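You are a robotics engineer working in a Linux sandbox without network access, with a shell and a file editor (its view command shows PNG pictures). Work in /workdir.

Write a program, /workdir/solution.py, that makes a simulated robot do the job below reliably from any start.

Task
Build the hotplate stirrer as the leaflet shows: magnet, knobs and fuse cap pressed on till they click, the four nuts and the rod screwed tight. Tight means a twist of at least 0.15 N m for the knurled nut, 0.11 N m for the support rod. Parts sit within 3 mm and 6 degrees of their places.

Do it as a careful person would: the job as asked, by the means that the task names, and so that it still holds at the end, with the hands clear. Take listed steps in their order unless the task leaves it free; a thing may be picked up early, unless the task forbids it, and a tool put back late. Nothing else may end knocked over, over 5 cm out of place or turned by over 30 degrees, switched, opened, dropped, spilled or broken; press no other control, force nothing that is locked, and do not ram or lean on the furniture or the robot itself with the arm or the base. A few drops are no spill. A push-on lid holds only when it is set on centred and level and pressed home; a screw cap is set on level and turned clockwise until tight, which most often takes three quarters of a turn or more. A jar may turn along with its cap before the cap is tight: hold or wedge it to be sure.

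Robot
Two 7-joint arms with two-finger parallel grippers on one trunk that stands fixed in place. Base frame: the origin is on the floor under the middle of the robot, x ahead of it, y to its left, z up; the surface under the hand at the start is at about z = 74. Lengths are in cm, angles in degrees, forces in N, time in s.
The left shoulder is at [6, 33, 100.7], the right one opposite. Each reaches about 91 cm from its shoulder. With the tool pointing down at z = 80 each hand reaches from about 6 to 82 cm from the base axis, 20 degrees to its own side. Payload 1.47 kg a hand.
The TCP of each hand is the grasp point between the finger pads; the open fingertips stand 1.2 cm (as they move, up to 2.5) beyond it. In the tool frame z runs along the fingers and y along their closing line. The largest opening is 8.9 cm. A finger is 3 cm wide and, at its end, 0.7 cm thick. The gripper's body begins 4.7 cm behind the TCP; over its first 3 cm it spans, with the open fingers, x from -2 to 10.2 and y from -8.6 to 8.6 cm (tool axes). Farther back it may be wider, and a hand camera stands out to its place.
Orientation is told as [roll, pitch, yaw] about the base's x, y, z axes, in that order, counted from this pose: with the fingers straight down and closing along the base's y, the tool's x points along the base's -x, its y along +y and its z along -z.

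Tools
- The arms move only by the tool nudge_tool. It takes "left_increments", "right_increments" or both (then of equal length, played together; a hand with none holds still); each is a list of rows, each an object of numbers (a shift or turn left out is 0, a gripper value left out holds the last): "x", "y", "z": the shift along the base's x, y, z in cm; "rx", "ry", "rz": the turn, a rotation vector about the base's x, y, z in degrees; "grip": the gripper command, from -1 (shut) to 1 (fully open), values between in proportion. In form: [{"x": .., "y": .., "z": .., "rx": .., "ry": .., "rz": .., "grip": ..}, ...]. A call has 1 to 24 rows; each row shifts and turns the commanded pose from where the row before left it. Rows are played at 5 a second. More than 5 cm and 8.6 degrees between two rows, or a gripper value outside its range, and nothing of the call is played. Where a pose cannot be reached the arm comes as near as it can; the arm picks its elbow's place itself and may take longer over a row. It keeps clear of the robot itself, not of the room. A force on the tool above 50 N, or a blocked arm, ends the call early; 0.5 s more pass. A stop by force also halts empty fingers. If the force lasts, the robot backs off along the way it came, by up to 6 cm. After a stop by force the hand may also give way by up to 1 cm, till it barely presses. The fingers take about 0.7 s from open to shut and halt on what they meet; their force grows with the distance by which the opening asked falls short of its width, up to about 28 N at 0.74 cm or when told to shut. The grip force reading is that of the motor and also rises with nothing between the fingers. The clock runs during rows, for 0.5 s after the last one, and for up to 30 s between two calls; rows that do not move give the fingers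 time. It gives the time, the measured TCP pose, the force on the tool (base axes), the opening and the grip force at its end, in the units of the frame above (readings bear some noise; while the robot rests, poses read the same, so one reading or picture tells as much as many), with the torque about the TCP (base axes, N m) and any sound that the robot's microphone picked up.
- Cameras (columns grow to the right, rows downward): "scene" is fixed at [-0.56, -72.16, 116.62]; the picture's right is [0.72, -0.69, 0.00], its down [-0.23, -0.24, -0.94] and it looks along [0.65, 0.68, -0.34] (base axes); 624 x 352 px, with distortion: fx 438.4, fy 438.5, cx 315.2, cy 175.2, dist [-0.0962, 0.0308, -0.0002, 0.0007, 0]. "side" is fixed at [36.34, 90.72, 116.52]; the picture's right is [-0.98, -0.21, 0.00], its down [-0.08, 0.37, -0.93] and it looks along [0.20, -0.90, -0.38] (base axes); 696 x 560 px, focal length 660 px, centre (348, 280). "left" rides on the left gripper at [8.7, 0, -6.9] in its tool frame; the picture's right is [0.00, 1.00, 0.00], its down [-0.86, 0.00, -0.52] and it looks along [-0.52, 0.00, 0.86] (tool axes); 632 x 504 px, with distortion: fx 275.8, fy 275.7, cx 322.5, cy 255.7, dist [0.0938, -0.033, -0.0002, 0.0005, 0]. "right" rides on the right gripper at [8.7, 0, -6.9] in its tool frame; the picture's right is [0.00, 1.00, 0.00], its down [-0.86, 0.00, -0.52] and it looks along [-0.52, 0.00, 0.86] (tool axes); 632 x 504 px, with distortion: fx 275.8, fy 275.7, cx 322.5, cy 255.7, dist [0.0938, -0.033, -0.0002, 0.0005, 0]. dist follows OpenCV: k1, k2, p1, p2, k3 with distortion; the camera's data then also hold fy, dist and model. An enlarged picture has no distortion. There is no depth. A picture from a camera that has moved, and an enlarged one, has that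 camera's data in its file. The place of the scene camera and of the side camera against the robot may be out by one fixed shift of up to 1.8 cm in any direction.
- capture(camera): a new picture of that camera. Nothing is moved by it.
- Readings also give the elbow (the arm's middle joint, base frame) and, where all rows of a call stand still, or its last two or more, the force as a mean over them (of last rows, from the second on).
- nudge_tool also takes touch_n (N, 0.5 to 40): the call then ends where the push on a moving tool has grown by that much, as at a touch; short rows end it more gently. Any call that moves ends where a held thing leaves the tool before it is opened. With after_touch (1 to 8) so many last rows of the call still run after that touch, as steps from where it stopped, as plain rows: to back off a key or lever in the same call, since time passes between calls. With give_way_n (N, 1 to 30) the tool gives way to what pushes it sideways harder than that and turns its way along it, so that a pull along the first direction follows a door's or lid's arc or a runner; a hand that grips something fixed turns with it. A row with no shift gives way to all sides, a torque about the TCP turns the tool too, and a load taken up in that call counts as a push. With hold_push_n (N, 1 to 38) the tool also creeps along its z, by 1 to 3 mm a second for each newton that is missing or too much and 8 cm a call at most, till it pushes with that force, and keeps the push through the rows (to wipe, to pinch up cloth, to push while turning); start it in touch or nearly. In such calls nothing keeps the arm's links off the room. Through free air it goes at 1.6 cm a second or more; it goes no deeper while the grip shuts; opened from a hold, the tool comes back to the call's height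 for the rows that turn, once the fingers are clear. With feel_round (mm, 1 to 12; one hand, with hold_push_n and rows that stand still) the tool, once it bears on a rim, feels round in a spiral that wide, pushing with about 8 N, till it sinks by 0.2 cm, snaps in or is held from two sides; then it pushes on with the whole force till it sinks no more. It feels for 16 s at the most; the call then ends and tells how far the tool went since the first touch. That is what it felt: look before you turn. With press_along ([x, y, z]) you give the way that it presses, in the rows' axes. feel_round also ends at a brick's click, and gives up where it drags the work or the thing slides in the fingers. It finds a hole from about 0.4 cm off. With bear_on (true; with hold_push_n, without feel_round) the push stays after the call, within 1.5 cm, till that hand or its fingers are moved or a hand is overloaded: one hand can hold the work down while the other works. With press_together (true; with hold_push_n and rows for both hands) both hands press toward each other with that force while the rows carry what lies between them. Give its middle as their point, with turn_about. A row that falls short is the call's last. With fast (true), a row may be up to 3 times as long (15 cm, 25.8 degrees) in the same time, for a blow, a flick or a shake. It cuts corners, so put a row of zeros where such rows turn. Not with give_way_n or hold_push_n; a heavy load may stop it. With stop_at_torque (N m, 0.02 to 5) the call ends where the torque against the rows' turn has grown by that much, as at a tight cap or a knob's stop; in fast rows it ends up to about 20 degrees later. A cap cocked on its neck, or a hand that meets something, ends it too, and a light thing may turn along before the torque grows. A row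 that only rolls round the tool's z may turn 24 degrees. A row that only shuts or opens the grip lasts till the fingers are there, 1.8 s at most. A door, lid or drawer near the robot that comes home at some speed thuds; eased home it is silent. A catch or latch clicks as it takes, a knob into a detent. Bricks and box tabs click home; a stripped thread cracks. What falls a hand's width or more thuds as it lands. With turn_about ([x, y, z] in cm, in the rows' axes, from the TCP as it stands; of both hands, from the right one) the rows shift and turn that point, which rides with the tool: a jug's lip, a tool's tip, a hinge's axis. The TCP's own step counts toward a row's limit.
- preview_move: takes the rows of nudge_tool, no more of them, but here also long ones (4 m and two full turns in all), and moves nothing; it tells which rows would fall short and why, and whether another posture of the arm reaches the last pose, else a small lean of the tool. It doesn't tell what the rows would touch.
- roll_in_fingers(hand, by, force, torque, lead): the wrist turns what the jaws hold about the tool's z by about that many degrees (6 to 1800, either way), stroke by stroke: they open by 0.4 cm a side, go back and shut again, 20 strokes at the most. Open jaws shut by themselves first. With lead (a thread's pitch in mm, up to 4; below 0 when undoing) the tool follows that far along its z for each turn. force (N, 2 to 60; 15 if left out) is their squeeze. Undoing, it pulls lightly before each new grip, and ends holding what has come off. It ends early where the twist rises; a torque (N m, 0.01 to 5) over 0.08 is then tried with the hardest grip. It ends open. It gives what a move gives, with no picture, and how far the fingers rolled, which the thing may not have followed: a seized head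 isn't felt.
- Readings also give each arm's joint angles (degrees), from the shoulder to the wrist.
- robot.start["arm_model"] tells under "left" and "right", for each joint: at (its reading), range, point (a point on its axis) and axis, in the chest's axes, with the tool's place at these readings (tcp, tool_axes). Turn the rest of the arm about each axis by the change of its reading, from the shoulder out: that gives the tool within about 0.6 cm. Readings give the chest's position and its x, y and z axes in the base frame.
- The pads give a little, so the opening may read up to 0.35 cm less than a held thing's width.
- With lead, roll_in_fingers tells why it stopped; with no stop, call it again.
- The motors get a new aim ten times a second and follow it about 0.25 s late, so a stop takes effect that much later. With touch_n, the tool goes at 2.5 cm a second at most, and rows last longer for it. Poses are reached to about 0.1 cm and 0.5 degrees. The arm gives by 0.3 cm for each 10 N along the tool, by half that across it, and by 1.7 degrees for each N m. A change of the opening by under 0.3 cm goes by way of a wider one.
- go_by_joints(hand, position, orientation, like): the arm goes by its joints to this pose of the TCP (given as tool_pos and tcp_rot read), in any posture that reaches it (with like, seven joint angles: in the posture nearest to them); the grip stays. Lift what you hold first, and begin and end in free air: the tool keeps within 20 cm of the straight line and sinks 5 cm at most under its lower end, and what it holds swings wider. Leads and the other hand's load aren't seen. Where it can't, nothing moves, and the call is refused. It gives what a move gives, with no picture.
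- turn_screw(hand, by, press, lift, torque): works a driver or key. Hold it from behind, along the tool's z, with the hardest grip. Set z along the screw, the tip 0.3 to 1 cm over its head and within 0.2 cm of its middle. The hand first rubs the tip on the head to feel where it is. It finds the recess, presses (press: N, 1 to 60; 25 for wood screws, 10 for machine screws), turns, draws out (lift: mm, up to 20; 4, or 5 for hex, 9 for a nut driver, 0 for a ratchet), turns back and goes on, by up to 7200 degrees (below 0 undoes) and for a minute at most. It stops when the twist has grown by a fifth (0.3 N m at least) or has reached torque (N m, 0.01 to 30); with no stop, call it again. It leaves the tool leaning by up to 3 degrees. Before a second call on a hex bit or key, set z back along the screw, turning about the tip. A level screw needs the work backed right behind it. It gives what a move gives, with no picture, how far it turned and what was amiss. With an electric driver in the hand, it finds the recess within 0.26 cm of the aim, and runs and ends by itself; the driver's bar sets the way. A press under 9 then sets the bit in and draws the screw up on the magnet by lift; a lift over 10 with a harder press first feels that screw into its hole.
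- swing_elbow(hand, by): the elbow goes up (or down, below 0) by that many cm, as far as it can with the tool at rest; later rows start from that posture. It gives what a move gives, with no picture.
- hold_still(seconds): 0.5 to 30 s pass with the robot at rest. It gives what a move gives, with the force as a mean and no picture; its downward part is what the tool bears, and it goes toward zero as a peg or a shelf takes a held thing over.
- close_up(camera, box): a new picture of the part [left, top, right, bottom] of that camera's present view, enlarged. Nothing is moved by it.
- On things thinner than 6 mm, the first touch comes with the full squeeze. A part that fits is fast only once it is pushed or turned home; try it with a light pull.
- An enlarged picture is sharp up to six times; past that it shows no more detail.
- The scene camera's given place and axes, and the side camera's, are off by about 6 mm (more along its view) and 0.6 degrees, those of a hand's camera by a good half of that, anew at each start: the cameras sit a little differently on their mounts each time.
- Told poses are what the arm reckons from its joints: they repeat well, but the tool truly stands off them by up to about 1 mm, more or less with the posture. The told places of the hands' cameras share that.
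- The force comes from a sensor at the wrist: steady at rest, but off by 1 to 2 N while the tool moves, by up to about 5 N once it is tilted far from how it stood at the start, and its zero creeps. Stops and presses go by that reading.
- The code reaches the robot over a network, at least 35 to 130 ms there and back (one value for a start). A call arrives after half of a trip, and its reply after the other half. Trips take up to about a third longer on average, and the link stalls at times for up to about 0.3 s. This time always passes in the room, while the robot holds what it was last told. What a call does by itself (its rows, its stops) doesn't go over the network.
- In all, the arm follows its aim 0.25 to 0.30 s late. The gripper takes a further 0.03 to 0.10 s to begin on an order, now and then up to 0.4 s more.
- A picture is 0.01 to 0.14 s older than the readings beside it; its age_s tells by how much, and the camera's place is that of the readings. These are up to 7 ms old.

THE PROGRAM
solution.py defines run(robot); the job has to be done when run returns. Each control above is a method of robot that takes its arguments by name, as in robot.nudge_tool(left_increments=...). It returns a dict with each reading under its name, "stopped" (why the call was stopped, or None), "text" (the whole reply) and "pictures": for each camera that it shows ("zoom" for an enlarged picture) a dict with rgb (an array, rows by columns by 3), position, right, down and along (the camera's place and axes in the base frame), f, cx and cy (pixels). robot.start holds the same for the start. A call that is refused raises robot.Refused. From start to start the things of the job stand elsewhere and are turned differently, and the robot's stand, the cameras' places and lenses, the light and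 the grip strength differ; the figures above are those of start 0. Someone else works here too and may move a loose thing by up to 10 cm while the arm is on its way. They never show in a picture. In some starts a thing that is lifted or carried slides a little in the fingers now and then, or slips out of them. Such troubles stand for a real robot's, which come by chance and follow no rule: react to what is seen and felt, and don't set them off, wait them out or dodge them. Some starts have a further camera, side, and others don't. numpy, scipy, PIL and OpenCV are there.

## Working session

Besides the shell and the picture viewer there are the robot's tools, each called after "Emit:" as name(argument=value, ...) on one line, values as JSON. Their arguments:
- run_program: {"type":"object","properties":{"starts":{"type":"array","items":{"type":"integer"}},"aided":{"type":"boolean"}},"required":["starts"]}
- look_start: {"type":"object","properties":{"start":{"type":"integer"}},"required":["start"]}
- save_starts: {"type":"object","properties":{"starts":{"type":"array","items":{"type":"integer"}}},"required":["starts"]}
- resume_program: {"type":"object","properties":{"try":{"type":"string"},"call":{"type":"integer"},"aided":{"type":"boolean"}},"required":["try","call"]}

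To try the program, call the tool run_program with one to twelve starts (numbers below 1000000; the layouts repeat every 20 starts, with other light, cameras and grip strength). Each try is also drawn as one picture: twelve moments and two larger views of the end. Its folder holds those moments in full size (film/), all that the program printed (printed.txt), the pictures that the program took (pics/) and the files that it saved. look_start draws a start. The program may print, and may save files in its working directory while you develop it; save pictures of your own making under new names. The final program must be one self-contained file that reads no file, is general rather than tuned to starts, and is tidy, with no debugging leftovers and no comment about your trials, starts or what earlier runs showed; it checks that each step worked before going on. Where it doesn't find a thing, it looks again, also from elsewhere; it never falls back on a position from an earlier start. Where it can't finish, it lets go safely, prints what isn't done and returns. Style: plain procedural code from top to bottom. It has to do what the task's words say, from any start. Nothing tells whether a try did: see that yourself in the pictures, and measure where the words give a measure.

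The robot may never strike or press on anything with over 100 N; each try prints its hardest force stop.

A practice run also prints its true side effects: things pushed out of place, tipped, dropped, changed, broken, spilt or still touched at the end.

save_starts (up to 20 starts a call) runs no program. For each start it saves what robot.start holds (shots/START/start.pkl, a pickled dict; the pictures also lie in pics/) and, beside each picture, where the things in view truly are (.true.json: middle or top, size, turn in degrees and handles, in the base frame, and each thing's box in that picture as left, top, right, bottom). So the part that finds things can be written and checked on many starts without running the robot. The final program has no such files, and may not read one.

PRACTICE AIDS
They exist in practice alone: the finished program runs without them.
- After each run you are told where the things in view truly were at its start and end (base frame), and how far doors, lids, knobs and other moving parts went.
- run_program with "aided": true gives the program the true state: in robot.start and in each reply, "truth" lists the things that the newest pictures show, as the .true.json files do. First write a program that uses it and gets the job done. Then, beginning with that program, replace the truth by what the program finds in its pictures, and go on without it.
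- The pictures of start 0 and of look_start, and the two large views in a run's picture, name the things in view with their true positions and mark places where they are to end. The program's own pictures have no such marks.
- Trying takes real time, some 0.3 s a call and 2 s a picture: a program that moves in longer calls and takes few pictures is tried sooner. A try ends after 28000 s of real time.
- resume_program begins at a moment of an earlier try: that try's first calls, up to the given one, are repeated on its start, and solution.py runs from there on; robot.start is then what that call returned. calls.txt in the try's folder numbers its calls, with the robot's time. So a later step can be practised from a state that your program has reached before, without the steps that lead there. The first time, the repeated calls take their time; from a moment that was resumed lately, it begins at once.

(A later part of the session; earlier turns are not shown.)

Emit:
run_program(starts=[140,142,145,146,147,148,151,152,154,156,157,159], aided=true)

```text
start 140: the program ran to its end; ended at 620 s after 327 calls; force stops 0; side effects: none; picture: runs/025_start140/film.png
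truly, at the start (base frame, cm): hotplate housing middle [55.9, 2.0, 78.7], turned -90.0 degrees; stirrer motor middle [70.4, -19.1, 76.6], turned -58.0 degrees; circuit board middle [58.5, -34.5, 77.3], turned -92.0 degrees; control panel middle [68.8, -33.1, 76.1], turned -86.0 degrees; fuse middle [50.0, 26.1, 76.2], turned -93.0 degrees; heat shield middle [46.2, 39.3, 76.7], turned -93.0 degrees; ceramic spacer middle [38.1, 8.0, 75.0], turned 150.0 degrees; ceramic spacer middle [51.7, -41.8, 75.6], turned 55.0 degrees; ceramic spacer middle [44.2, -24.5, 75.6], turned 11.0 degrees; ceramic spacer middle [43.4, -19.2, 75.6], turned 102.0 degrees; heater plate middle [63.2, 38.4, 76.9], turned -93.0 degrees; white top plate middle [62.2, 21.4, 77.4], turned -93.0 degrees; ring magnet middle [59.1, -19.9, 75.1], turned 150.0 degrees; red knob middle [36.9, -6.4, 74.9], turned 82.0 degrees; blue knob middle [40.2, -29.3, 75.5], turned 4.0 degrees; fuse cap middle [49.8, 29.8, 75.6], turned 34.0 degrees
truly, at the end (base frame, cm): hotplate housing middle [48.0, 1.4, 78.7], turned -89.0 degrees; stirrer motor middle [70.4, -19.1, 76.6], turned -58.0 degrees; circuit board middle [58.5, -34.5, 77.3], turned -92.0 degrees; control panel middle [68.8, -33.1, 76.1], turned -86.0 degrees; fuse middle [50.0, 26.1, 76.2], turned -93.0 degrees; heat shield middle [50.1, 1.4, 80.3], turned -179.0 degrees; ceramic spacer middle [55.1, 6.5, 81.0], turned 158.0 degrees; ceramic spacer middle [45.2, -3.6, 81.0], turned 97.0 degrees; ceramic spacer middle [45.0, 6.4, 81.0], turned 39.0 degrees; ceramic spacer middle [55.2, -3.5, 81.0], turned 116.0 degrees; heater plate middle [50.1, 1.4, 82.7], turned -90.0 degrees; white top plate middle [50.1, 0.7, 82.9], turned -89.0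 degrees; ring magnet middle [59.1, -19.9, 75.1], turned 150.0 degrees; red knob middle [47.5, -15.0, 75.5], turned 41.0 degrees; blue knob middle [40.2, -29.3, 75.5], turned 4.0 degrees; fuse cap middle [49.8, 29.8, 75.6], turned 34.0 degrees
setback: the top is not in its seat
setback: the top is not in its seat
setback: the fingers met something at the top plate
robot time 620, real 1547, cpu 62, calls 327, MB 211

start 142: the program ran to its end; ended at 560 s after 312 calls; force stops 0; side effects: none; picture: runs/025_start142/film.png
truly, at the start (base frame, cm): hotplate housing middle [58.5, 1.6, 78.7], turned -92.0 degrees; stirrer motor middle [77.7, -15.2, 76.4], turned 97.0 degrees; circuit board middle [62.0, -33.5, 77.3], turned -90.0 degrees; control panel middle [71.6, -33.5, 76.1], turned -90.0 degrees; fuse middle [54.3, 27.4, 76.2], turned -88.0 degrees; heat shield middle [49.4, 40.3, 76.7], turned -88.0 degrees; ceramic spacer middle [44.2, -14.8, 75.6], turned -52.0 degrees; ceramic spacer middle [53.2, -39.1, 75.6], turned 89.0 degrees; ceramic spacer middle [44.1, -23.5, 75.6], turned -96.0 degrees; ceramic spacer middle [57.9, -14.1, 75.6], turned 95.0 degrees; heater plate middle [66.4, 40.8, 76.9], turned -88.0 degrees; white top plate middle [66.9, 23.8, 77.4], turned -88.0 degrees; ring magnet middle [73.6, -21.6, 75.1], turned 100.0 degrees; red knob middle [42.5, -33.6, 75.3], turned 96.0 degrees; blue knob middle [83.8, -31.3, 74.9], turned -170.0 degrees; fuse cap middle [88.8, 27.9, 75.0], turned 63.0 degrees
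truly, at the end (base frame, cm): hotplate housing middle [50.6, 1.1, 78.7], turned -92.0 degrees; stirrer motor middle [77.7, -15.2, 76.4], turned 97.0 degrees; circuit board middle [62.0, -33.5, 77.3], turned -90.0 degrees; control panel middle [71.6, -33.5, 76.1], turned -90.0 degrees; fuse middle [54.3, 27.4, 76.2], turned -88.0 degrees; heat shield middle [52.8, 1.1, 80.3], turned -92.0 degrees; ceramic spacer middle [57.9, 5.9, 81.0], turned -37.0 degrees; ceramic spacer middle [47.9, 6.2, 81.0], turned 132.0 degrees; ceramic spacer middle [57.6, -4.1, 81.0], turned -84.0 degrees; ceramic spacer middle [47.5, -3.7, 81.0], turned 107.0 degrees; heater plate middle [52.6, 1.1, 82.7], turned -92.0 degrees; white top plate middle [52.5, 0.0, 82.9], turned -91.0 degrees; ring magnet middle [73.6, -21.6, 75.1], turned 100.0 degrees; red knob middle [42.5, -33.6, 75.3], turned 96.0 degrees; blue knob middle [83.8, -31.3, 74.9], turned -170.0 degrees; fuse cap middle [88.8, 27.9, 75.0], turned 63.0 degrees
setback: the top is not in its seat
setback: the fingers met something at the top plate
setback: the fingers met something at the top plate
setback: the fingers met something at the top plate
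setback: the fingers met something at the top plate
robot time 560, real 1467, cpu 56, calls 312, MB 213

start 145: the program ran to its end; ended at 459 s after 258 calls; force stops 0; side effects: none; picture: runs/025_start145/film.png
truly, at the start (base frame, cm): hotplate housing middle [57.4, 2.3, 78.7], turned -84.0 degrees; stirrer motor middle [55.9, -14.2, 76.6], turned 68.0 degrees; circuit board middle [53.0, -43.4, 76.4], turned -13.0 degrees; control panel middle [71.9, -32.5, 75.5], turned 79.0 degrees; fuse middle [52.6, 26.5, 76.2], turned -89.0 degrees; heat shield middle [47.8, 39.4, 76.7], turned -89.0 degrees; ceramic spacer middle [35.9, -8.1, 75.0], turned 152.0 degrees; ceramic spacer middle [40.3, -13.8, 75.6], turned -68.0 degrees; ceramic spacer middle [70.8, -16.3, 75.6], turned 60.0 degrees; ceramic spacer middle [57.5, -27.3, 75.6], turned 176.0 degrees; heater plate middle [64.8, 39.7, 76.9], turned -89.0 degrees; white top plate middle [65.2, 22.7, 77.4], turned -89.0 degrees; ring magnet middle [64.7, -21.1, 75.1], turned -13.0 degrees; red knob middle [36.1, -26.7, 74.9], turned 145.0 degrees; blue knob middle [44.2, -30.5, 75.5], turned -114.0 degrees; fuse cap middle [39.1, 24.4, 75.3], turned 76.0 degrees
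truly, at the end (base frame, cm): hotplate housing middle [49.5, 2.4, 78.7], turned -85.0 degrees; stirrer motor middle [55.9, -14.2, 76.6], turned 68.0 degrees; circuit board middle [53.0, -43.4, 76.4], turned -13.0 degrees; control panel middle [71.9, -32.5, 75.5], turned 79.0 degrees; fuse middle [52.6, 26.5, 76.2], turned -89.0 degrees; heat shield middle [51.6, 2.6, 80.3], turned -175.0 degrees; ceramic spacer middle [56.2, 8.1, 81.0], turned 148.0 degrees; ceramic spacer middle [57.1, -1.9, 81.0], turned -71.0 degrees; ceramic spacer middle [47.1, -2.8, 81.0], turned 77.0 degrees; ceramic spacer middle [46.2, 7.2, 81.0], turned -147.0 degrees; heater plate middle [51.6, 2.5, 82.7], turned -85.0 degrees; white top plate middle [51.1, 1.4, 83.3], turned -85.0 degrees; ring magnet middle [64.7, -21.1, 75.1], turned -13.0 degrees; red knob middle [36.1, -26.7, 74.9], turned 145.0 degrees; blue knob middle [44.2, -30.5, 75.5], turned -114.0 degrees; fuse cap middle [39.1, 24.4, 75.3], turned 76.0 degrees
robot time 459, real 1140, cpu 53, calls 258, MB 207

start 146: the program ran to its end; ended at 665 s after 344 calls; force stops 0; side effects: none; picture: runs/025_start146/film.png
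truly, at the start (base frame, cm): hotplate housing middle [61.1, 7.3, 78.7], turned -92.0 degrees; stirrer motor middle [66.8, -14.4, 76.6], turned -35.0 degrees; circuit board middle [65.9, -31.2, 77.3], turned -114.0 degrees; control panel middle [80.9, -27.5, 75.1], turned 119.0 degrees; fuse middle [57.7, 31.9, 76.2], turned -88.0 degrees; heat shield middle [52.8, 44.8, 76.7], turned -88.0 degrees; ceramic spacer middle [77.9, 7.0, 75.0], turned -30.0 degrees; ceramic spacer middle [49.0, -8.2, 75.6], turned 34.0 degrees; ceramic spacer middle [53.6, -32.5, 75.6], turned 145.0 degrees; ceramic spacer middle [51.2, -23.6, 75.6], turned -178.0 degrees; heater plate middle [69.8, 45.3, 76.9], turned -88.0 degrees; white top plate middle [70.3, 28.3, 77.4], turned -88.0 degrees; ring magnet middle [57.4, -17.7, 75.1], turned -88.0 degrees; red knob middle [40.6, -9.1, 74.9], turned 111.0 degrees; blue knob middle [65.7, -5.8, 75.5], turned -165.0 degrees; fuse cap middle [42.1, 37.9, 75.0], turned 163.0 degrees
truly, at the end (base frame, cm): hotplate housing middle [51.0, 6.5, 78.7], turned -92.0 degrees; stirrer motor middle [66.8, -14.4, 76.6], turned -35.0 degrees; circuit board middle [65.9, -31.2, 77.3], turned -114.0 degrees; control panel middle [80.9, -27.5, 75.1], turned 119.0 degrees; fuse middle [57.7, 31.9, 76.2], turned -88.0 degrees; heat shield middle [53.2, 6.5, 80.3], turned -92.0 degrees; ceramic spacer middle [58.4, 11.2, 81.0], turned 61.0 degrees; ceramic spacer middle [48.4, 11.7, 81.0], turned -179.0 degrees; ceramic spacer middle [57.9, 1.2, 81.0], turned -160.0 degrees; heater plate middle [53.2, 6.3, 82.7], turned -92.0 degrees; white top plate middle [53.2, 6.0, 82.9], turned -92.0 degrees; ring magnet middle [57.4, -17.7, 75.1], turned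 -88.0 degrees; red knob middle [40.6, -9.1, 74.9], turned 111.0 degrees; blue knob middle [65.7, -5.8, 75.5], turned -165.0 degrees; fuse cap middle [42.1, 37.9, 75.0], turned 163.0 degrees; knurled nut middle [40.6, 21.3, 74.5], turned -51.0 degrees
setback: the top is not in its seat
setback: the top is not in its seat
setback: the fingers met something at the top plate
robot time 665, real 1645, cpu 68, calls 344, MB 224

start 147: the program ran to its end; ended at 843 s after 437 calls; force stops 0; side effects: none; picture: runs/025_start147/film.png
truly, at the start (base frame, cm): hotplate housing middle [67.1, -7.4, 78.7], turned -89.0 degrees; stirrer motor middle [76.5, -24.5, 76.6], turned -90.0 degrees; circuit board middle [67.1, -51.0, 76.9], turned 93.0 degrees; control panel middle [83.4, -45.6, 75.2], turned 68.0 degrees; fuse middle [58.8, 15.8, 76.2], turned -88.0 degrees; heat shield middle [53.9, 28.7, 76.7], turned -88.0 degrees; ceramic spacer middle [51.7, -21.6, 75.6], turned 19.0 degrees; ceramic spacer middle [83.4, -32.2, 74.7], turned 94.0 degrees; ceramic spacer middle [78.3, -32.3, 75.6], turned 72.0 degrees; ceramic spacer middle [56.1, -18.6, 75.0], turned 140.0 degrees; heater plate middle [70.9, 29.2, 76.9], turned -88.0 degrees; white top plate middle [71.4, 12.2, 77.4], turned -88.0 degrees; ring magnet middle [71.8, -30.9, 75.1], turned -7.0 degrees; red knob middle [47.9, -43.9, 75.3], turned 91.0 degrees; blue knob middle [59.0, -50.2, 75.5], turned 131.0 degrees; fuse cap middle [50.3, -12.5, 75.0], turned -45.0 degrees
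truly, at the end (base frame, cm): hotplate housing middle [54.7, -10.8, 78.7], turned -88.0 degrees; stirrer motor middle [76.5, -24.5, 76.6], turned -90.0 degrees; circuit board middle [67.1, -51.0, 76.9], turned 93.0 degrees; control panel middle [83.4, -45.6, 75.2], turned 68.0 degrees; fuse middle [58.8, 15.8, 76.2], turned -88.0 degrees; heat shield middle [56.8, -10.7, 80.3], turned -179.0 degrees; ceramic spacer middle [62.0, -15.7, 81.0], turned 29.0 degrees; ceramic spacer middle [51.7, -5.9, 81.0], turned 134.0 degrees; ceramic spacer middle [52.0, -16.0, 81.0], turned 93.0 degrees; ceramic spacer middle [61.7, -5.6, 81.0], turned 139.0 degrees; heater plate middle [56.8, -10.9, 82.7], turned -88.0 degrees; white top plate middle [57.0, -11.0, 82.7], turned -88.0 degrees; ring magnet middle [71.8, -30.9, 75.1], turned -7.0 degrees; red knob middle [47.9, -43.9, 75.3], turned 91.0 degrees; blue knob middle [59.0, -50.2, 75.5], turned 131.0 degrees; fuse cap middle [56.0, -26.1, 75.6], turned -56.0 degrees
setback: the fingers missed the spacer
setback: the spacer cannot be taken where it is
setback: the spacer cannot be taken where it is
setback: the top is not in its seat
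setback: the top is not in its seat
robot time 843, real 1955, cpu 87, calls 437, MB 225

start 148: the program ran to its end; ended at 452 s after 238 calls; force stops 0; side effects: none; picture: runs/025_start148/film.png
truly, at the start (base frame, cm): hotplate housing middle [57.8, 2.6, 78.7], turned -84.0 degrees; stirrer motor middle [67.2, -16.7, 76.6], turned -76.0 degrees; circuit board middle [66.8, -41.2, 76.9], turned -72.0 degrees; control panel middle [85.7, -32.3, 75.0], turned -102.0 degrees; fuse middle [61.0, 25.5, 76.2], turned -90.0 degrees; heat shield middle [56.5, 38.5, 76.7], turned -90.0 degrees; ceramic spacer middle [74.6, 7.5, 75.0], turned 82.0 degrees; ceramic spacer middle [77.5, -25.9, 75.6], turned 136.0 degrees; ceramic spacer middle [56.9, -23.9, 75.6], turned -70.0 degrees; ceramic spacer middle [45.7, -18.4, 75.0], turned 158.0 degrees; heater plate middle [73.5, 38.5, 76.9], turned -90.0 degrees; white top plate middle [73.5, 21.5, 77.4], turned -90.0 degrees; ring magnet middle [75.7, -16.9, 75.1], turned 119.0 degrees; red knob middle [82.6, -16.6, 75.2], turned 78.0 degrees; blue knob middle [49.2, -32.9, 75.5], turned 147.0 degrees; fuse cap middle [46.9, 27.5, 75.0], turned -81.0 degrees
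truly, at the end (base frame, cm): hotplate housing middle [56.1, 2.9, 78.7], turned -85.0 degrees; stirrer motor middle [67.2, -16.7, 76.6], turned -76.0 degrees; circuit board middle [66.8, -41.2, 76.9], turned -72.0 degrees; control panel middle [85.7, -32.3, 75.0], turned -102.0 degrees; fuse middle [61.0, 25.5, 76.2], turned -90.0 degrees; heat shield middle [58.2, 3.0, 80.3], turned -85.0 degrees; ceramic spacer middle [53.7, -2.4, 81.0], turned -57.0 degrees; ceramic spacer middle [63.7, -1.5, 81.0], turned 152.0 degrees; ceramic spacer middle [62.9, 8.5, 81.0], turned -83.0 degrees; ceramic spacer middle [53.0, 7.7, 81.0], turned 170.0 degrees; heater plate middle [58.2, 3.2, 82.7], turned -85.0 degrees; white top plate middle [58.1, 3.8, 82.9], turned -87.0 degrees; ring magnet middle [75.7, -16.9, 75.1], turned 119.0 degrees; red knob middle [82.6, -16.6, 75.2], turned 78.0 degrees; blue knob middle [49.2, -32.9, 75.5], turned 147.0 degrees; fuse cap middle [46.9, 27.5, 75.0], turned -81.0 degrees
setback: the fingers missed the spacer
robot time 452, real 1126, cpu 52, calls 238, MB 226

start 151: the program ran to its end; ended at 517 s after 271 calls; force stops 0; side effects: none; picture: runs/025_start151/film.png
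truly, at the start (base frame, cm): hotplate housing middle [53.2, 8.0, 78.7], turned -87.0 degrees; stirrer motor middle [38.2, -10.3, 76.6], turned 10.0 degrees; circuit board middle [47.4, -37.5, 76.5], turned -170.0 degrees; control panel middle [63.3, -25.8, 76.1], turned -77.0 degrees; fuse middle [46.0, 30.5, 76.2], turned -90.0 degrees; heat shield middle [41.5, 43.5, 76.7], turned -90.0 degrees; ceramic spacer middle [37.8, -33.9, 75.6], turned -21.0 degrees; ceramic spacer middle [34.1, -15.4, 75.6], turned 38.0 degrees; ceramic spacer middle [59.3, -14.6, 75.6], turned 49.0 degrees; ceramic spacer middle [31.6, -24.8, 74.7], turned 93.0 degrees; heater plate middle [58.5, 43.5, 76.9], turned -90.0 degrees; white top plate middle [58.5, 26.5, 77.4], turned -90.0 degrees; ring magnet middle [75.5, -30.2, 74.5], turned -127.0 degrees; red knob middle [30.8, -9.8, 74.9], turned 86.0 degrees; blue knob middle [36.1, -0.4, 74.9], turned -45.0 degrees; fuse cap middle [72.9, 41.7, 75.0], turned -99.0 degrees
truly, at the end (base frame, cm): hotplate housing middle [44.2, 6.2, 78.7], turned -86.0 degrees; stirrer motor middle [38.2, -10.3, 76.6], turned 10.0 degrees; circuit board middle [47.4, -37.5, 76.5], turned -170.0 degrees; control panel middle [63.3, -25.8, 76.1], turned -77.0 degrees; fuse middle [46.0, 30.5, 76.2], turned -90.0 degrees; heat shield middle [46.3, 6.3, 80.3], turned -176.0 degrees; ceramic spacer middle [41.0, 11.0, 81.0], turned 40.0 degrees; ceramic spacer middle [51.7, 1.8, 81.0], turned 38.0 degrees; ceramic spacer middle [41.6, 1.1, 81.0], turned 66.0 degrees; ceramic spacer middle [50.9, 11.7, 81.0], turned 16.0 degrees; heater plate middle [46.4, 6.4, 82.7], turned -176.0 degrees; white top plate middle [46.3, 6.3, 82.7], turned -86.0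 degrees; ring magnet middle [75.5, -30.2, 74.5], turned -127.0 degrees; red knob middle [30.8, -9.8, 74.9], turned 86.0 degrees; blue knob middle [49.0, -9.0, 75.5], turned -78.0 degrees; fuse cap middle [72.9, 41.7, 75.0], turned -99.0 degrees
robot time 517, real 1253, cpu 56, calls 271, MB 230

start 152: the program ran to its end; ended at 266 s after 150 calls; force stops 0; side effects: hp spacer2 is still touched; picture: runs/025_start152/film.png
truly, at the start (base frame, cm): hotplate housing middle [46.3, -1.6, 78.7], turned -89.0 degrees; stirrer motor middle [56.4, -16.2, 76.6], turned -172.0 degrees; circuit board middle [46.0, -41.9, 77.3], turned 81.0 degrees; control panel middle [60.5, -33.7, 75.7], turned -43.0 degrees; fuse middle [41.0, 20.5, 76.2], turned -90.0 degrees; heat shield middle [36.5, 33.5, 76.7], turned -90.0 degrees; ceramic spacer middle [43.1, -26.3, 75.6], turned 141.0 degrees; ceramic spacer middle [32.3, -29.5, 75.6], turned -121.0 degrees; ceramic spacer middle [30.9, -24.7, 75.6], turned -130.0 degrees; ceramic spacer middle [29.6, -20.9, 75.6], turned 76.0 degrees; heater plate middle [53.5, 33.5, 76.9], turned -90.0 degrees; white top plate middle [53.5, 16.5, 77.4], turned -90.0 degrees; ring magnet middle [61.3, -46.5, 75.1], turned -21.0 degrees; red knob middle [62.8, -8.0, 74.9], turned 107.0 degrees; blue knob middle [62.5, -20.8, 75.3], turned 12.0 degrees; fuse cap middle [63.4, 21.3, 75.0], turned 161.0 degrees
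truly, at the end (base frame, cm): hotplate housing middle [41.0, -3.8, 78.7], turned -89.0 degrees; stirrer motor middle [56.4, -16.2, 76.6], turned -172.0 degrees; circuit board middle [46.0, -41.9, 77.3], turned 81.0 degrees; control panel middle [60.5, -33.7, 75.7], turned -43.0 degrees; fuse middle [41.0, 20.5, 76.2], turned -90.0 degrees; heat shield middle [43.2, -3.8, 80.3], turned -89.0 degrees; ceramic spacer middle [43.1, -26.3, 75.6], turned 141.0 degrees; ceramic spacer middle [32.3, -29.5, 75.6], turned -121.0 degrees; ceramic spacer middle [48.1, -8.5, 102.9], turned -94.0 degrees; ceramic spacer middle [48.0, 1.2, 81.0], turned -16.0 degrees; heater plate middle [53.5, 33.5, 76.9], turned -90.0 degrees; white top plate middle [53.5, 16.5, 77.4], turned -90.0 degrees; ring magnet middle [61.3, -46.5, 75.1], turned -21.0 degrees; red knob middle [62.8, -8.0, 74.9], turned 107.0 degrees; blue knob middle [62.5, -20.8, 75.3], turned 12.0 degrees; fuse cap middle [63.4, 21.3, 75.0], turned 161.0 degrees
setback: the fingers missed the nut
setback: it found no way there; nothing moved
setback: it found no way there; nothing moved
setback: it found no way there; nothing moved
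setback: it found no way there; nothing moved
setback: it found no way there; nothing moved
setback: it found no way there; nothing moved
setback: it found no way there; nothing moved
setback: it found no way there; nothing moved
setback: it found no way there; nothing moved
setback: it found no way there; nothing moved
setback: it found no way there; nothing moved
setback: it found no way there; nothing moved
Stopped: the spacer could not be built in. Not done: spacer, spacer, spacer, heater, top
The right hand is not clear: it found no way there; nothing moved
robot time 265, real 685, cpu 45, calls 137, MB 211

start 154: the program ran to its end; ended at 663 s after 344 calls; force stops 0; side effects: none; picture: runs/025_start154/film.png
truly, at the start (base frame, cm): hotplate housing middle [53.6, -2.7, 78.7], turned -90.0 degrees; stirrer motor middle [56.3, -14.9, 76.6], turned -172.0 degrees; circuit board middle [57.0, -38.5, 77.3], turned -90.0 degrees; control panel middle [66.0, -42.2, 76.1], turned 98.0 degrees; fuse middle [51.0, 20.5, 76.2], turned -90.0 degrees; heat shield middle [46.5, 33.5, 76.7], turned -90.0 degrees; ceramic spacer middle [66.2, -25.0, 75.6], turned 178.0 degrees; ceramic spacer middle [73.1, 1.4, 75.0], turned 35.0 degrees; ceramic spacer middle [50.1, -14.9, 75.6], turned -70.0 degrees; ceramic spacer middle [43.7, -46.8, 75.6], turned 1.0 degrees; heater plate middle [63.5, 33.5, 76.9], turned -90.0 degrees; white top plate middle [63.5, 16.5, 77.4], turned -90.0 degrees; ring magnet middle [40.4, -38.9, 75.1], turned 54.0 degrees; red knob middle [47.5, -26.2, 75.5], turned -156.0 degrees; blue knob middle [65.4, -14.0, 75.4], turned -97.0 degrees; fuse cap middle [36.4, 10.9, 75.0], turned -42.0 degrees
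truly, at the end (base frame, cm): hotplate housing middle [49.6, -3.4, 78.7], turned -91.0 degrees; stirrer motor middle [56.3, -14.9, 76.6], turned -172.0 degrees; circuit board middle [57.0, -38.5, 77.3], turned -90.0 degrees; control panel middle [66.0, -42.2, 76.1], turned 98.0 degrees; fuse middle [51.0, 20.5, 76.2], turned -90.0 degrees; heat shield middle [51.7, -3.5, 80.3], turned -91.0 degrees; ceramic spacer middle [46.9, 1.7, 81.0], turned -147.0 degrees; ceramic spacer middle [46.7, -8.5, 81.0], turned -28.0 degrees; ceramic spacer middle [56.8, -8.6, 81.0], turned -62.0 degrees; ceramic spacer middle [56.9, 1.5, 81.0], turned 48.0 degrees; heater plate middle [51.7, -3.4, 82.7], turned -91.0 degrees; white top plate middle [51.6, -4.2, 82.9], turned -91.0 degrees; ring magnet middle [40.4, -38.9, 75.1], turned 54.0 degrees; red knob middle [47.5, -26.2, 75.5], turned -156.0 degrees; blue knob middle [65.4, -14.0, 75.4], turned -97.0 degrees; fuse cap middle [36.4, 10.9, 75.0], turned -42.0 degrees
setback: the top is not in its seat
setback: the hands have no room at the top plate
setback: the hands have no room at the top plate
setback: the hands have no room at the top plate
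Stopped: no top was found. Not done: top
robot time 663, real 1418, cpu 79, calls 344, MB 232

start 156: the program ran to its end; ended at 496 s after 261 calls; force stops 0; side effects: none; picture: runs/025_start156/film.png
truly, at the start (base frame, cm): hotplate housing middle [60.5, 3.7, 78.7], turned -88.0 degrees; stirrer motor middle [77.4, -12.6, 76.5], turned 31.0 degrees; circuit board middle [55.6, -42.8, 76.5], turned 152.0 degrees; control panel middle [71.6, -33.5, 76.1], turned -90.0 degrees; fuse middle [56.0, 25.5, 76.2], turned -90.0 degrees; heat shield middle [51.5, 38.5, 76.7], turned -90.0 degrees; ceramic spacer middle [41.9, -34.5, 75.0], turned 38.0 degrees; ceramic spacer middle [42.1, -14.1, 75.0], turned 62.0 degrees; ceramic spacer middle [43.9, -29.3, 75.6], turned -56.0 degrees; ceramic spacer middle [79.6, -27.1, 75.0], turned 57.0 degrees; heater plate middle [68.5, 38.5, 76.9], turned -90.0 degrees; white top plate middle [68.5, 21.5, 77.4], turned -90.0 degrees; ring magnet middle [51.0, -20.3, 75.1], turned -170.0 degrees; red knob middle [66.8, -15.2, 75.5], turned -45.0 degrees; blue knob middle [90.6, -24.5, 74.9], turned -31.0 degrees; fuse cap middle [40.8, 25.0, 75.0], turned 93.0 degrees
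truly, at the end (base frame, cm): hotplate housing middle [51.8, 0.9, 78.7], turned -88.0 degrees; stirrer motor middle [77.4, -12.6, 76.5], turned 31.0 degrees; circuit board middle [55.6, -42.8, 76.5], turned 152.0 degrees; control panel middle [71.6, -33.5, 76.1], turned -90.0 degrees; fuse middle [56.0, 25.5, 76.2], turned -90.0 degrees; heat shield middle [53.9, 1.0, 80.3], turned -87.0 degrees; ceramic spacer middle [58.8, 6.1, 81.0], turned 72.0 degrees; ceramic spacer middle [59.0, -3.9, 81.0], turned 68.0 degrees; ceramic spacer middle [48.7, 5.9, 81.0], turned -19.0 degrees; ceramic spacer middle [49.0, -4.2, 81.0], turned -44.0 degrees; heater plate middle [53.9, 1.0, 82.7], turned -89.0 degrees; white top plate middle [53.9, -0.1, 82.9], turned -88.0 degrees; ring magnet middle [51.0, -20.3, 75.1], turned -170.0 degrees; red knob middle [66.8, -15.2, 75.5], turned -45.0 degrees; blue knob middle [90.6, -24.5, 74.9], turned -31.0 degrees; fuse cap middle [40.8, 25.0, 75.0], turned 93.0 degrees
setback: the top is not in its seat
robot time 496, real 1389, cpu 52, calls 261, MB 211

start 157: the program ran to its end; ended at 476 s after 273 calls; force stops 0; side effects: none; picture: runs/025_start157/film.png
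truly, at the start (base frame, cm): hotplate housing middle [58.1, -6.8, 78.7], turned -93.0 degrees; stirrer motor middle [46.1, -27.2, 76.6], turned -68.0 degrees; circuit board middle [52.2, -43.0, 77.3], turned -171.0 degrees; control panel middle [71.8, -44.3, 75.6], turned -67.0 degrees; fuse middle [50.6, 16.6, 76.2], turned -91.0 degrees; heat shield middle [46.5, 29.7, 76.7], turned -91.0 degrees; ceramic spacer middle [35.8, -2.4, 75.0], turned 62.0 degrees; ceramic spacer middle [35.8, -30.6, 75.0], turned -171.0 degrees; ceramic spacer middle [52.7, -33.8, 75.6], turned 125.0 degrees; ceramic spacer middle [48.1, -18.6, 75.0], turned 108.0 degrees; heater plate middle [63.5, 29.3, 76.9], turned -91.0 degrees; white top plate middle [63.0, 12.3, 77.4], turned -91.0 degrees; ring magnet middle [66.5, -32.5, 75.1], turned -90.0 degrees; red knob middle [53.6, -20.1, 75.5], turned -72.0 degrees; blue knob middle [47.4, -53.3, 75.3], turned 108.0 degrees; fuse cap middle [35.4, -11.8, 75.0], turned -119.0 degrees
truly, at the end (base frame, cm): hotplate housing middle [46.1, -8.0, 78.7], turned -94.0 degrees; stirrer motor middle [46.1, -27.2, 76.6], turned -68.0 degrees; circuit board middle [52.2, -43.0, 77.3], turned -171.0 degrees; control panel middle [71.8, -44.3, 75.6], turned -67.0 degrees; fuse middle [50.6, 16.6, 76.2], turned -91.0 degrees; heat shield middle [48.4, -8.1, 80.3], turned -94.0 degrees; ceramic spacer middle [53.6, -3.4, 81.0], turned 25.0 degrees; ceramic spacer middle [52.9, -13.5, 81.0], turned -161.0 degrees; ceramic spacer middle [42.9, -12.7, 81.0], turned 151.0 degrees; ceramic spacer middle [43.6, -2.8, 81.0], turned 135.0 degrees; heater plate middle [48.2, -8.2, 82.7], turned -94.0 degrees; white top plate middle [48.1, -8.4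, 82.7], turned -94.0 degrees; ring magnet middle [66.5, -32.5, 75.1], turned -90.0 degrees; red knob middle [53.6, -20.1, 75.5], turned -72.0 degrees; blue knob middle [47.4, -53.3, 75.3], turned 108.0 degrees; fuse cap middle [42.1, -23.0, 75.6], turned -135.0 degrees
robot time 476, real 1241, cpu 55, calls 273, MB 211

start 159: the program ran to its end; ended at 430 s after 237 calls; force stops 0; side effects: none; picture: runs/025_start159/film.png
truly, at the start (base frame, cm): hotplate housing middle [59.0, 2.3, 78.7], turned -95.0 degrees; stirrer motor middle [43.9, -25.8, 76.6], turned -83.0 degrees; circuit board middle [56.3, -28.5, 76.9], turned 30.0 degrees; control panel middle [71.6, -33.5, 76.1], turned -90.0 degrees; fuse middle [57.4, 25.8, 76.2], turned -92.0 degrees; heat shield middle [53.4, 38.9, 76.7], turned -92.0 degrees; ceramic spacer middle [42.6, 5.8, 75.0], turned 39.0 degrees; ceramic spacer middle [78.8, -15.8, 75.0], turned 54.0 degrees; ceramic spacer middle [79.3, -43.0, 75.0], turned 84.0 degrees; ceramic spacer middle [78.7, -19.6, 75.0], turned 89.0 degrees; heater plate middle [70.4, 38.3, 76.9], turned -92.0 degrees; white top plate middle [69.7, 21.3, 77.4], turned -92.0 degrees; ring magnet middle [55.6, -38.7, 75.1], turned -98.0 degrees; red knob middle [84.0, -32.3, 74.9], turned -43.0 degrees; blue knob middle [43.1, -16.0, 75.4], turned 45.0 degrees; fuse cap middle [41.3, 19.8, 75.0], turned 89.0 degrees
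truly, at the end (base frame, cm): hotplate housing middle [52.0, 1.1, 78.7], turned -94.0 degrees; stirrer motor middle [43.9, -25.8, 76.6], turned -83.0 degrees; circuit board middle [56.3, -28.5, 76.9], turned 30.0 degrees; control panel middle [71.6, -33.5, 76.1], turned -90.0 degrees; fuse middle [57.4, 25.8, 76.2], turned -92.0 degrees; heat shield middle [54.2, 0.9, 80.3], turned -94.0 degrees; ceramic spacer middle [59.5, 5.7, 81.0], turned 73.0 degrees; ceramic spacer middle [49.5, 6.3, 81.0], turned 168.0 degrees; ceramic spacer middle [48.7, -3.7, 81.0], turned -3.0 degrees; ceramic spacer middle [58.8, -4.3, 81.0], turned 106.0 degrees; heater plate middle [54.1, 1.0, 82.7], turned -94.0 degrees; white top plate middle [54.0, 0.0, 82.9], turned -93.0 degrees; ring magnet middle [55.6, -38.7, 75.1], turned -98.0 degrees; red knob middle [84.0, -32.3, 74.9], turned -43.0 degrees; blue knob middle [43.1, -16.0, 75.4], turned 45.0 degrees; fuse cap middle [41.3, 19.8, 75.0], turned 89.0 degrees
robot time 430, real 1143, cpu 48, calls 237, MB 211
```

```bash
cd /workdir; ls; wc -l src/*; cat mk.sh; cat tmp/x_lid.py
```

```text
__pycache__
bundle.py
dev_shim.py
devlib.py
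ds.py
ed.py
fitlib.py
kin.py
mk.sh
mont.py
mounts.pkl
pics
protolib.py
runs
sec.sh
shots
solution.py
src
start0
t_branch.py
t_col.py
t_col2.py
t_find.py
t_find2.py
t_fing0.py
t_fing1.py
t_furn.py
t_map.py
t_o1.py
t_o2.py
t_o3.py
t_obj.py
t_plan.py
t_top.py
t_top2.py
tmp
tr.sh
tri.py
truth.py
   11 src/00_head.py
   95 src/10_shapes.py
  290 src/20_fit.py
  261 src/30_find.py
   98 src/40_room.py
  225 src/50_move.py
  161 src/60_plan.py
  226 src/70_handle.py
  124 src/80_top.py
  139 src/85_screw.py
  191 src/90_job.py
 1821 total
#!/bin/bash
# usage: [CAP=secs] [X=extra.py] mk.sh 'python expr of steps' [resume.pkl]   (dev build)   |   mk.sh final
cd /workdir
if [ "$1" = final ]; then cat src/*.py > solution.py; else
{ cat src/*.py dev_shim.py; echo "RESUME = '$2'"; echo "CAP = ${CAP:-2300}"; echo "def pick_steps(robot, S):"; echo "    return $1"; [ -n "$X" ] && cat $X; } > solution.py; fi
python3 -m py_compile solution.py && python3 -m pyflakes solution.py 2>/dev/null; wc -l solution.py
_lower = lower_plate
def lower_plate(job, plate, seat):
    k = int(abs(job['robot'].start['left_tool_pos'][0]) * 1000 + abs(job['robot'].start['right_tool_pos'][1]) * 100)
    err = [0, 0.2, 0.35][k % 3] * direction(45 * (k // 3 % 8)) * (job['setbacks'] == job.setdefault('_sb', job['setbacks']))
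    _log('lower_plate inject', err, 'seat', seat[:3, 3], heading(seat[:3, 0]))
    _lower(job, plate, shifted(seat, err))
_seen = seen_home
def seen_home(job, thing, step):
    out = _seen(job, thing, step)
    if step[0] == 'top': _log('LIDRESULT', out, [(t['name'][-7:], t['centre'], t['yaw'], t['tilt']) for t in _D['truth'] if t['name'] in ('white top plate', 'heater plate', 'hotplate housing')])
    return out
```

```bash
cd /workdir; cat src/80_top*; 
```

```text
# ---------------------------------------------------------------- the top plate, which is carried between both hands

SQUEEZE = 16
HOLD_HEIGHT = 1.35


def side_hold(job, hand, stations, things):
    """The cost and the tool's pose, in the plate's frame, of the best way for the shut fingers to bear on their side."""
    side, points, options = SIDE[hand], hand_points(0), []
    for forward, outward, yaw in product((0, 10, 20, 30, 40, -10, -20), (0, 8, 16, 25, 35, 45), (0, 180)):
        axes = turn([0, -forward, 0]) @ turn([-side * outward, 0, 0]) @ turn([0, 0, yaw]) @ DOWN
        hold = pose_of([0, side * 6.8, HOLD_HEIGHT] - axes @ [0, -side * np.sign(axes[1, 1]) * 0.7, tip_reach(0)], axes)
        cost = abs(forward) / 20 + abs(outward - 8) / 30
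        options.append((cost + max(strain(job, hand, station @ hold, 175) for station in stations[1::2]), hold))
    for cost, hold in sorted(options, key=first):
        ends = [stations[0] @ shifted(hold, [0, side * 0.7, 0]), stations[-1] @ shifted(hold, [0, side * 0.5, -0.2])]
        tools = ends + [station @ hold for station in stations]
        if cost < 12 and all(spare_reach(job, hand, tool) > 1.5 and arm_room(job, hand, tool, points, things).min() > 0.25 for tool in tools):
            return cost, hold
    return np.inf, None


def plate_way(job, start, seat, things):
    """The stations on the plate's way past the rod to above its seat, and the hands' holds, that suit the arms best."""
    hover = shifted(seat, [0, 0, 3.0])
    raised = flat_pose(start[0, 3], start[1, 3], hover[2, 3] + 0.5, heading(start[:3, 0]))
    ways = []
    for share, aside in product((1.0, 0.7), (0.0, -2.0, -4.0)):
        corners = [start, raised, shifted(hover, [share * (start[0, 3] - seat[0, 3]), aside, 0.5]), shifted(hover, [0, aside, 0.5]), hover]
        stations = [start] + [pose for a, b in zip(corners, corners[1:]) for pose in between(a, b, 1.5)]
        costs, holds = zip(*[side_hold(job, hand, stations + [seat], things) for hand in SIDE])
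        ways.append((sum(costs) + 0.1 * abs(aside + 2), stations, dict(zip(SIDE, holds))))
    cost, stations, holds = min(ways, key=first)
    if np.isinf(cost):
        raise RuntimeError('the hands have no room at the top plate')
    return stations, holds


def play_both(job, rows, **options):
    """Plays up to 24 rows for each hand together. Tells whether they were stopped."""
    return bool(note(job, job['robot'].nudge_tool(**{hand + '_increments': rows[hand] for hand in SIDE}, **options))['stopped'])


def shift_both(job, plate, outward, up, count, **options):
    """Moves both hands apart, across the plate, and up."""
    steps = {hand: (side * outward * plate[:3, 1] + [0, 0, up]) / count for hand, side in SIDE.items()}
    return play_both(job, {hand: [dict(zip('xyz', map(float, steps[hand])))] * count for hand in SIDE}, **options)


def fingertips(job):
    return [carry(tool_of(job, hand), [0, 0, tip_reach(0)]) for hand in SIDE]


def between_hands(job):
    """A frame that goes with both hands: midway between them, with its y toward the left one."""
    left, right = fingertips(job)
    forward = sum(axis * np.sign(axis[0]) for axis in [tool_of(job, hand)[:3, 0] for hand in SIDE])
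    across, up = left - right, np.cross(forward, left - right)
    axes = np.column_stack([np.cross(across, up), across, up])
    return pose_of((left + right) / 2, axes / np.linalg.norm(axes, axis=0))


def carry_between(job, plate, hold, poses):
    """Moves the plate through some poses while the hands press on it. Tells whether it got to the last one."""
    for done in range(0, len(poses), 14):
        start, part = between_hands(job) @ hold, poses[done:done + 14]
        part = between(start, part[0], 2.0, 4.0) + part[1:]
        rows = rows_along([pose @ pose_of([0, 0, HOLD_HEIGHT]) for pose in [start] + part])
        middle = carry(start, [0, 0, HOLD_HEIGHT]) - tool_of(job, 'right')[:3, 3]
        stopped = play_both(job, dict(left=rows, right=rows), hold_push_n=SQUEEZE, press_together=True, turn_about=middle.tolist())
        plate['pose'] = between_hands(job) @ hold
        if gap(*fingertips(job)) < job['span'] - 1.2:
            raise RuntimeError('the top plate has left the hands')
        if stopped or np.linalg.norm(plate['pose'][:3, 3] - part[-1][:3, 3]) > 1.3:
            return False
    return True


def lower_plate(job, plate, seat):
    """Measures the held plate and lowers it over the heater in shrinking circles, which find the fit and centre it."""
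    views = [look(job, hand, subject=plate) for hand in SIDE]
    pose, support = fit(views, SHAPES['top'], plate['pose'], [0.5, 0.2, 0.3, 1, 3, 1], 0.5)
    if support > 0.5:
        plate['pose'] = pose
    hold = np.linalg.solve(between_hands(job), plate['pose'])
    above, level = shifted(seat, [0, 0, 1.3]), shifted(seat, [0, 0, max(1.3, plate['pose'][2, 3] - seat[2, 3])])
    carry_between(job, plate, hold, between(plate['pose'], level, 0.4, 1.5) + between(level, above, 0.5))
    rows = np.arange(70)
    radii, heights = np.interp(rows, [3, 10, 34, 68], [0, 0.35, 0.42, 0]), np.interp(rows, [0, 5, 24, 36], [1.1, 0.7, 0.3, -0.15])
    carry_between(job, plate, hold, [shifted(seat, radii[row] * direction(26 * row) + [0, 0, heights[row]]) for row in rows])


def carry_top(job, plate, seat):
    """Takes the top plate between the shut fingers of both hands, and sets it over the heater."""
    start = min(like_poses('top', plate['pose']), key=lambda pose: abs(heading(pose[:3, 0])))
    for heater in things_of(job, 'heater'):
        if gap(start[:3, 3], seat[:3, 3]) > 15 and inspect(job, heater):
            seat = flat_pose(*heater['pose'][:2, 3], seat[2, 3], heading(heater['pose'][:3, 0]))
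    seat = squared_up('top', start, seat)
    stations, holds = plate_way(job, start, seat, all_but(job, plate))
    take_turn(job, 'left')
    for hand, side in SIDE.items():
        job['hand'], ready = hand, start @ shifted(holds[hand], [0, side * 0.7, 3.0])
        travel(job, hand, ready, 0)
        settle(job, hand, ready)
    try:
        if shift_both(job, start, 0, -3.0, 10, touch_n=4):
            raise RuntimeError('the fingers met something at the top plate')
        shift_both(job, start, -0.65, 0, 4)
        job['span'] = gap(*fingertips(job))
        carry_between(job, plate, np.linalg.solve(between_hands(job), start), [start] * 4)
        hold = np.linalg.solve(between_hands(job), start)
        if carry_between(job, plate, hold, between(start, stations[1], 0.3) + stations[2:]):
            lower_plate(job, plate, seat)
        else:
            passed = np.argmin([off_by(plate['pose'], station) for station in stations])
            carry_between(job, plate, hold, stations[passed:0:-1] + between(stations[1], start, 0.2))
    finally:
        shift_both(job, between_hands(job), 0.6, 0, 3)
        shift_both(job, start, 0, 6, 4)
        park(job, 'right')
        job['hand'] = 'left'
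```

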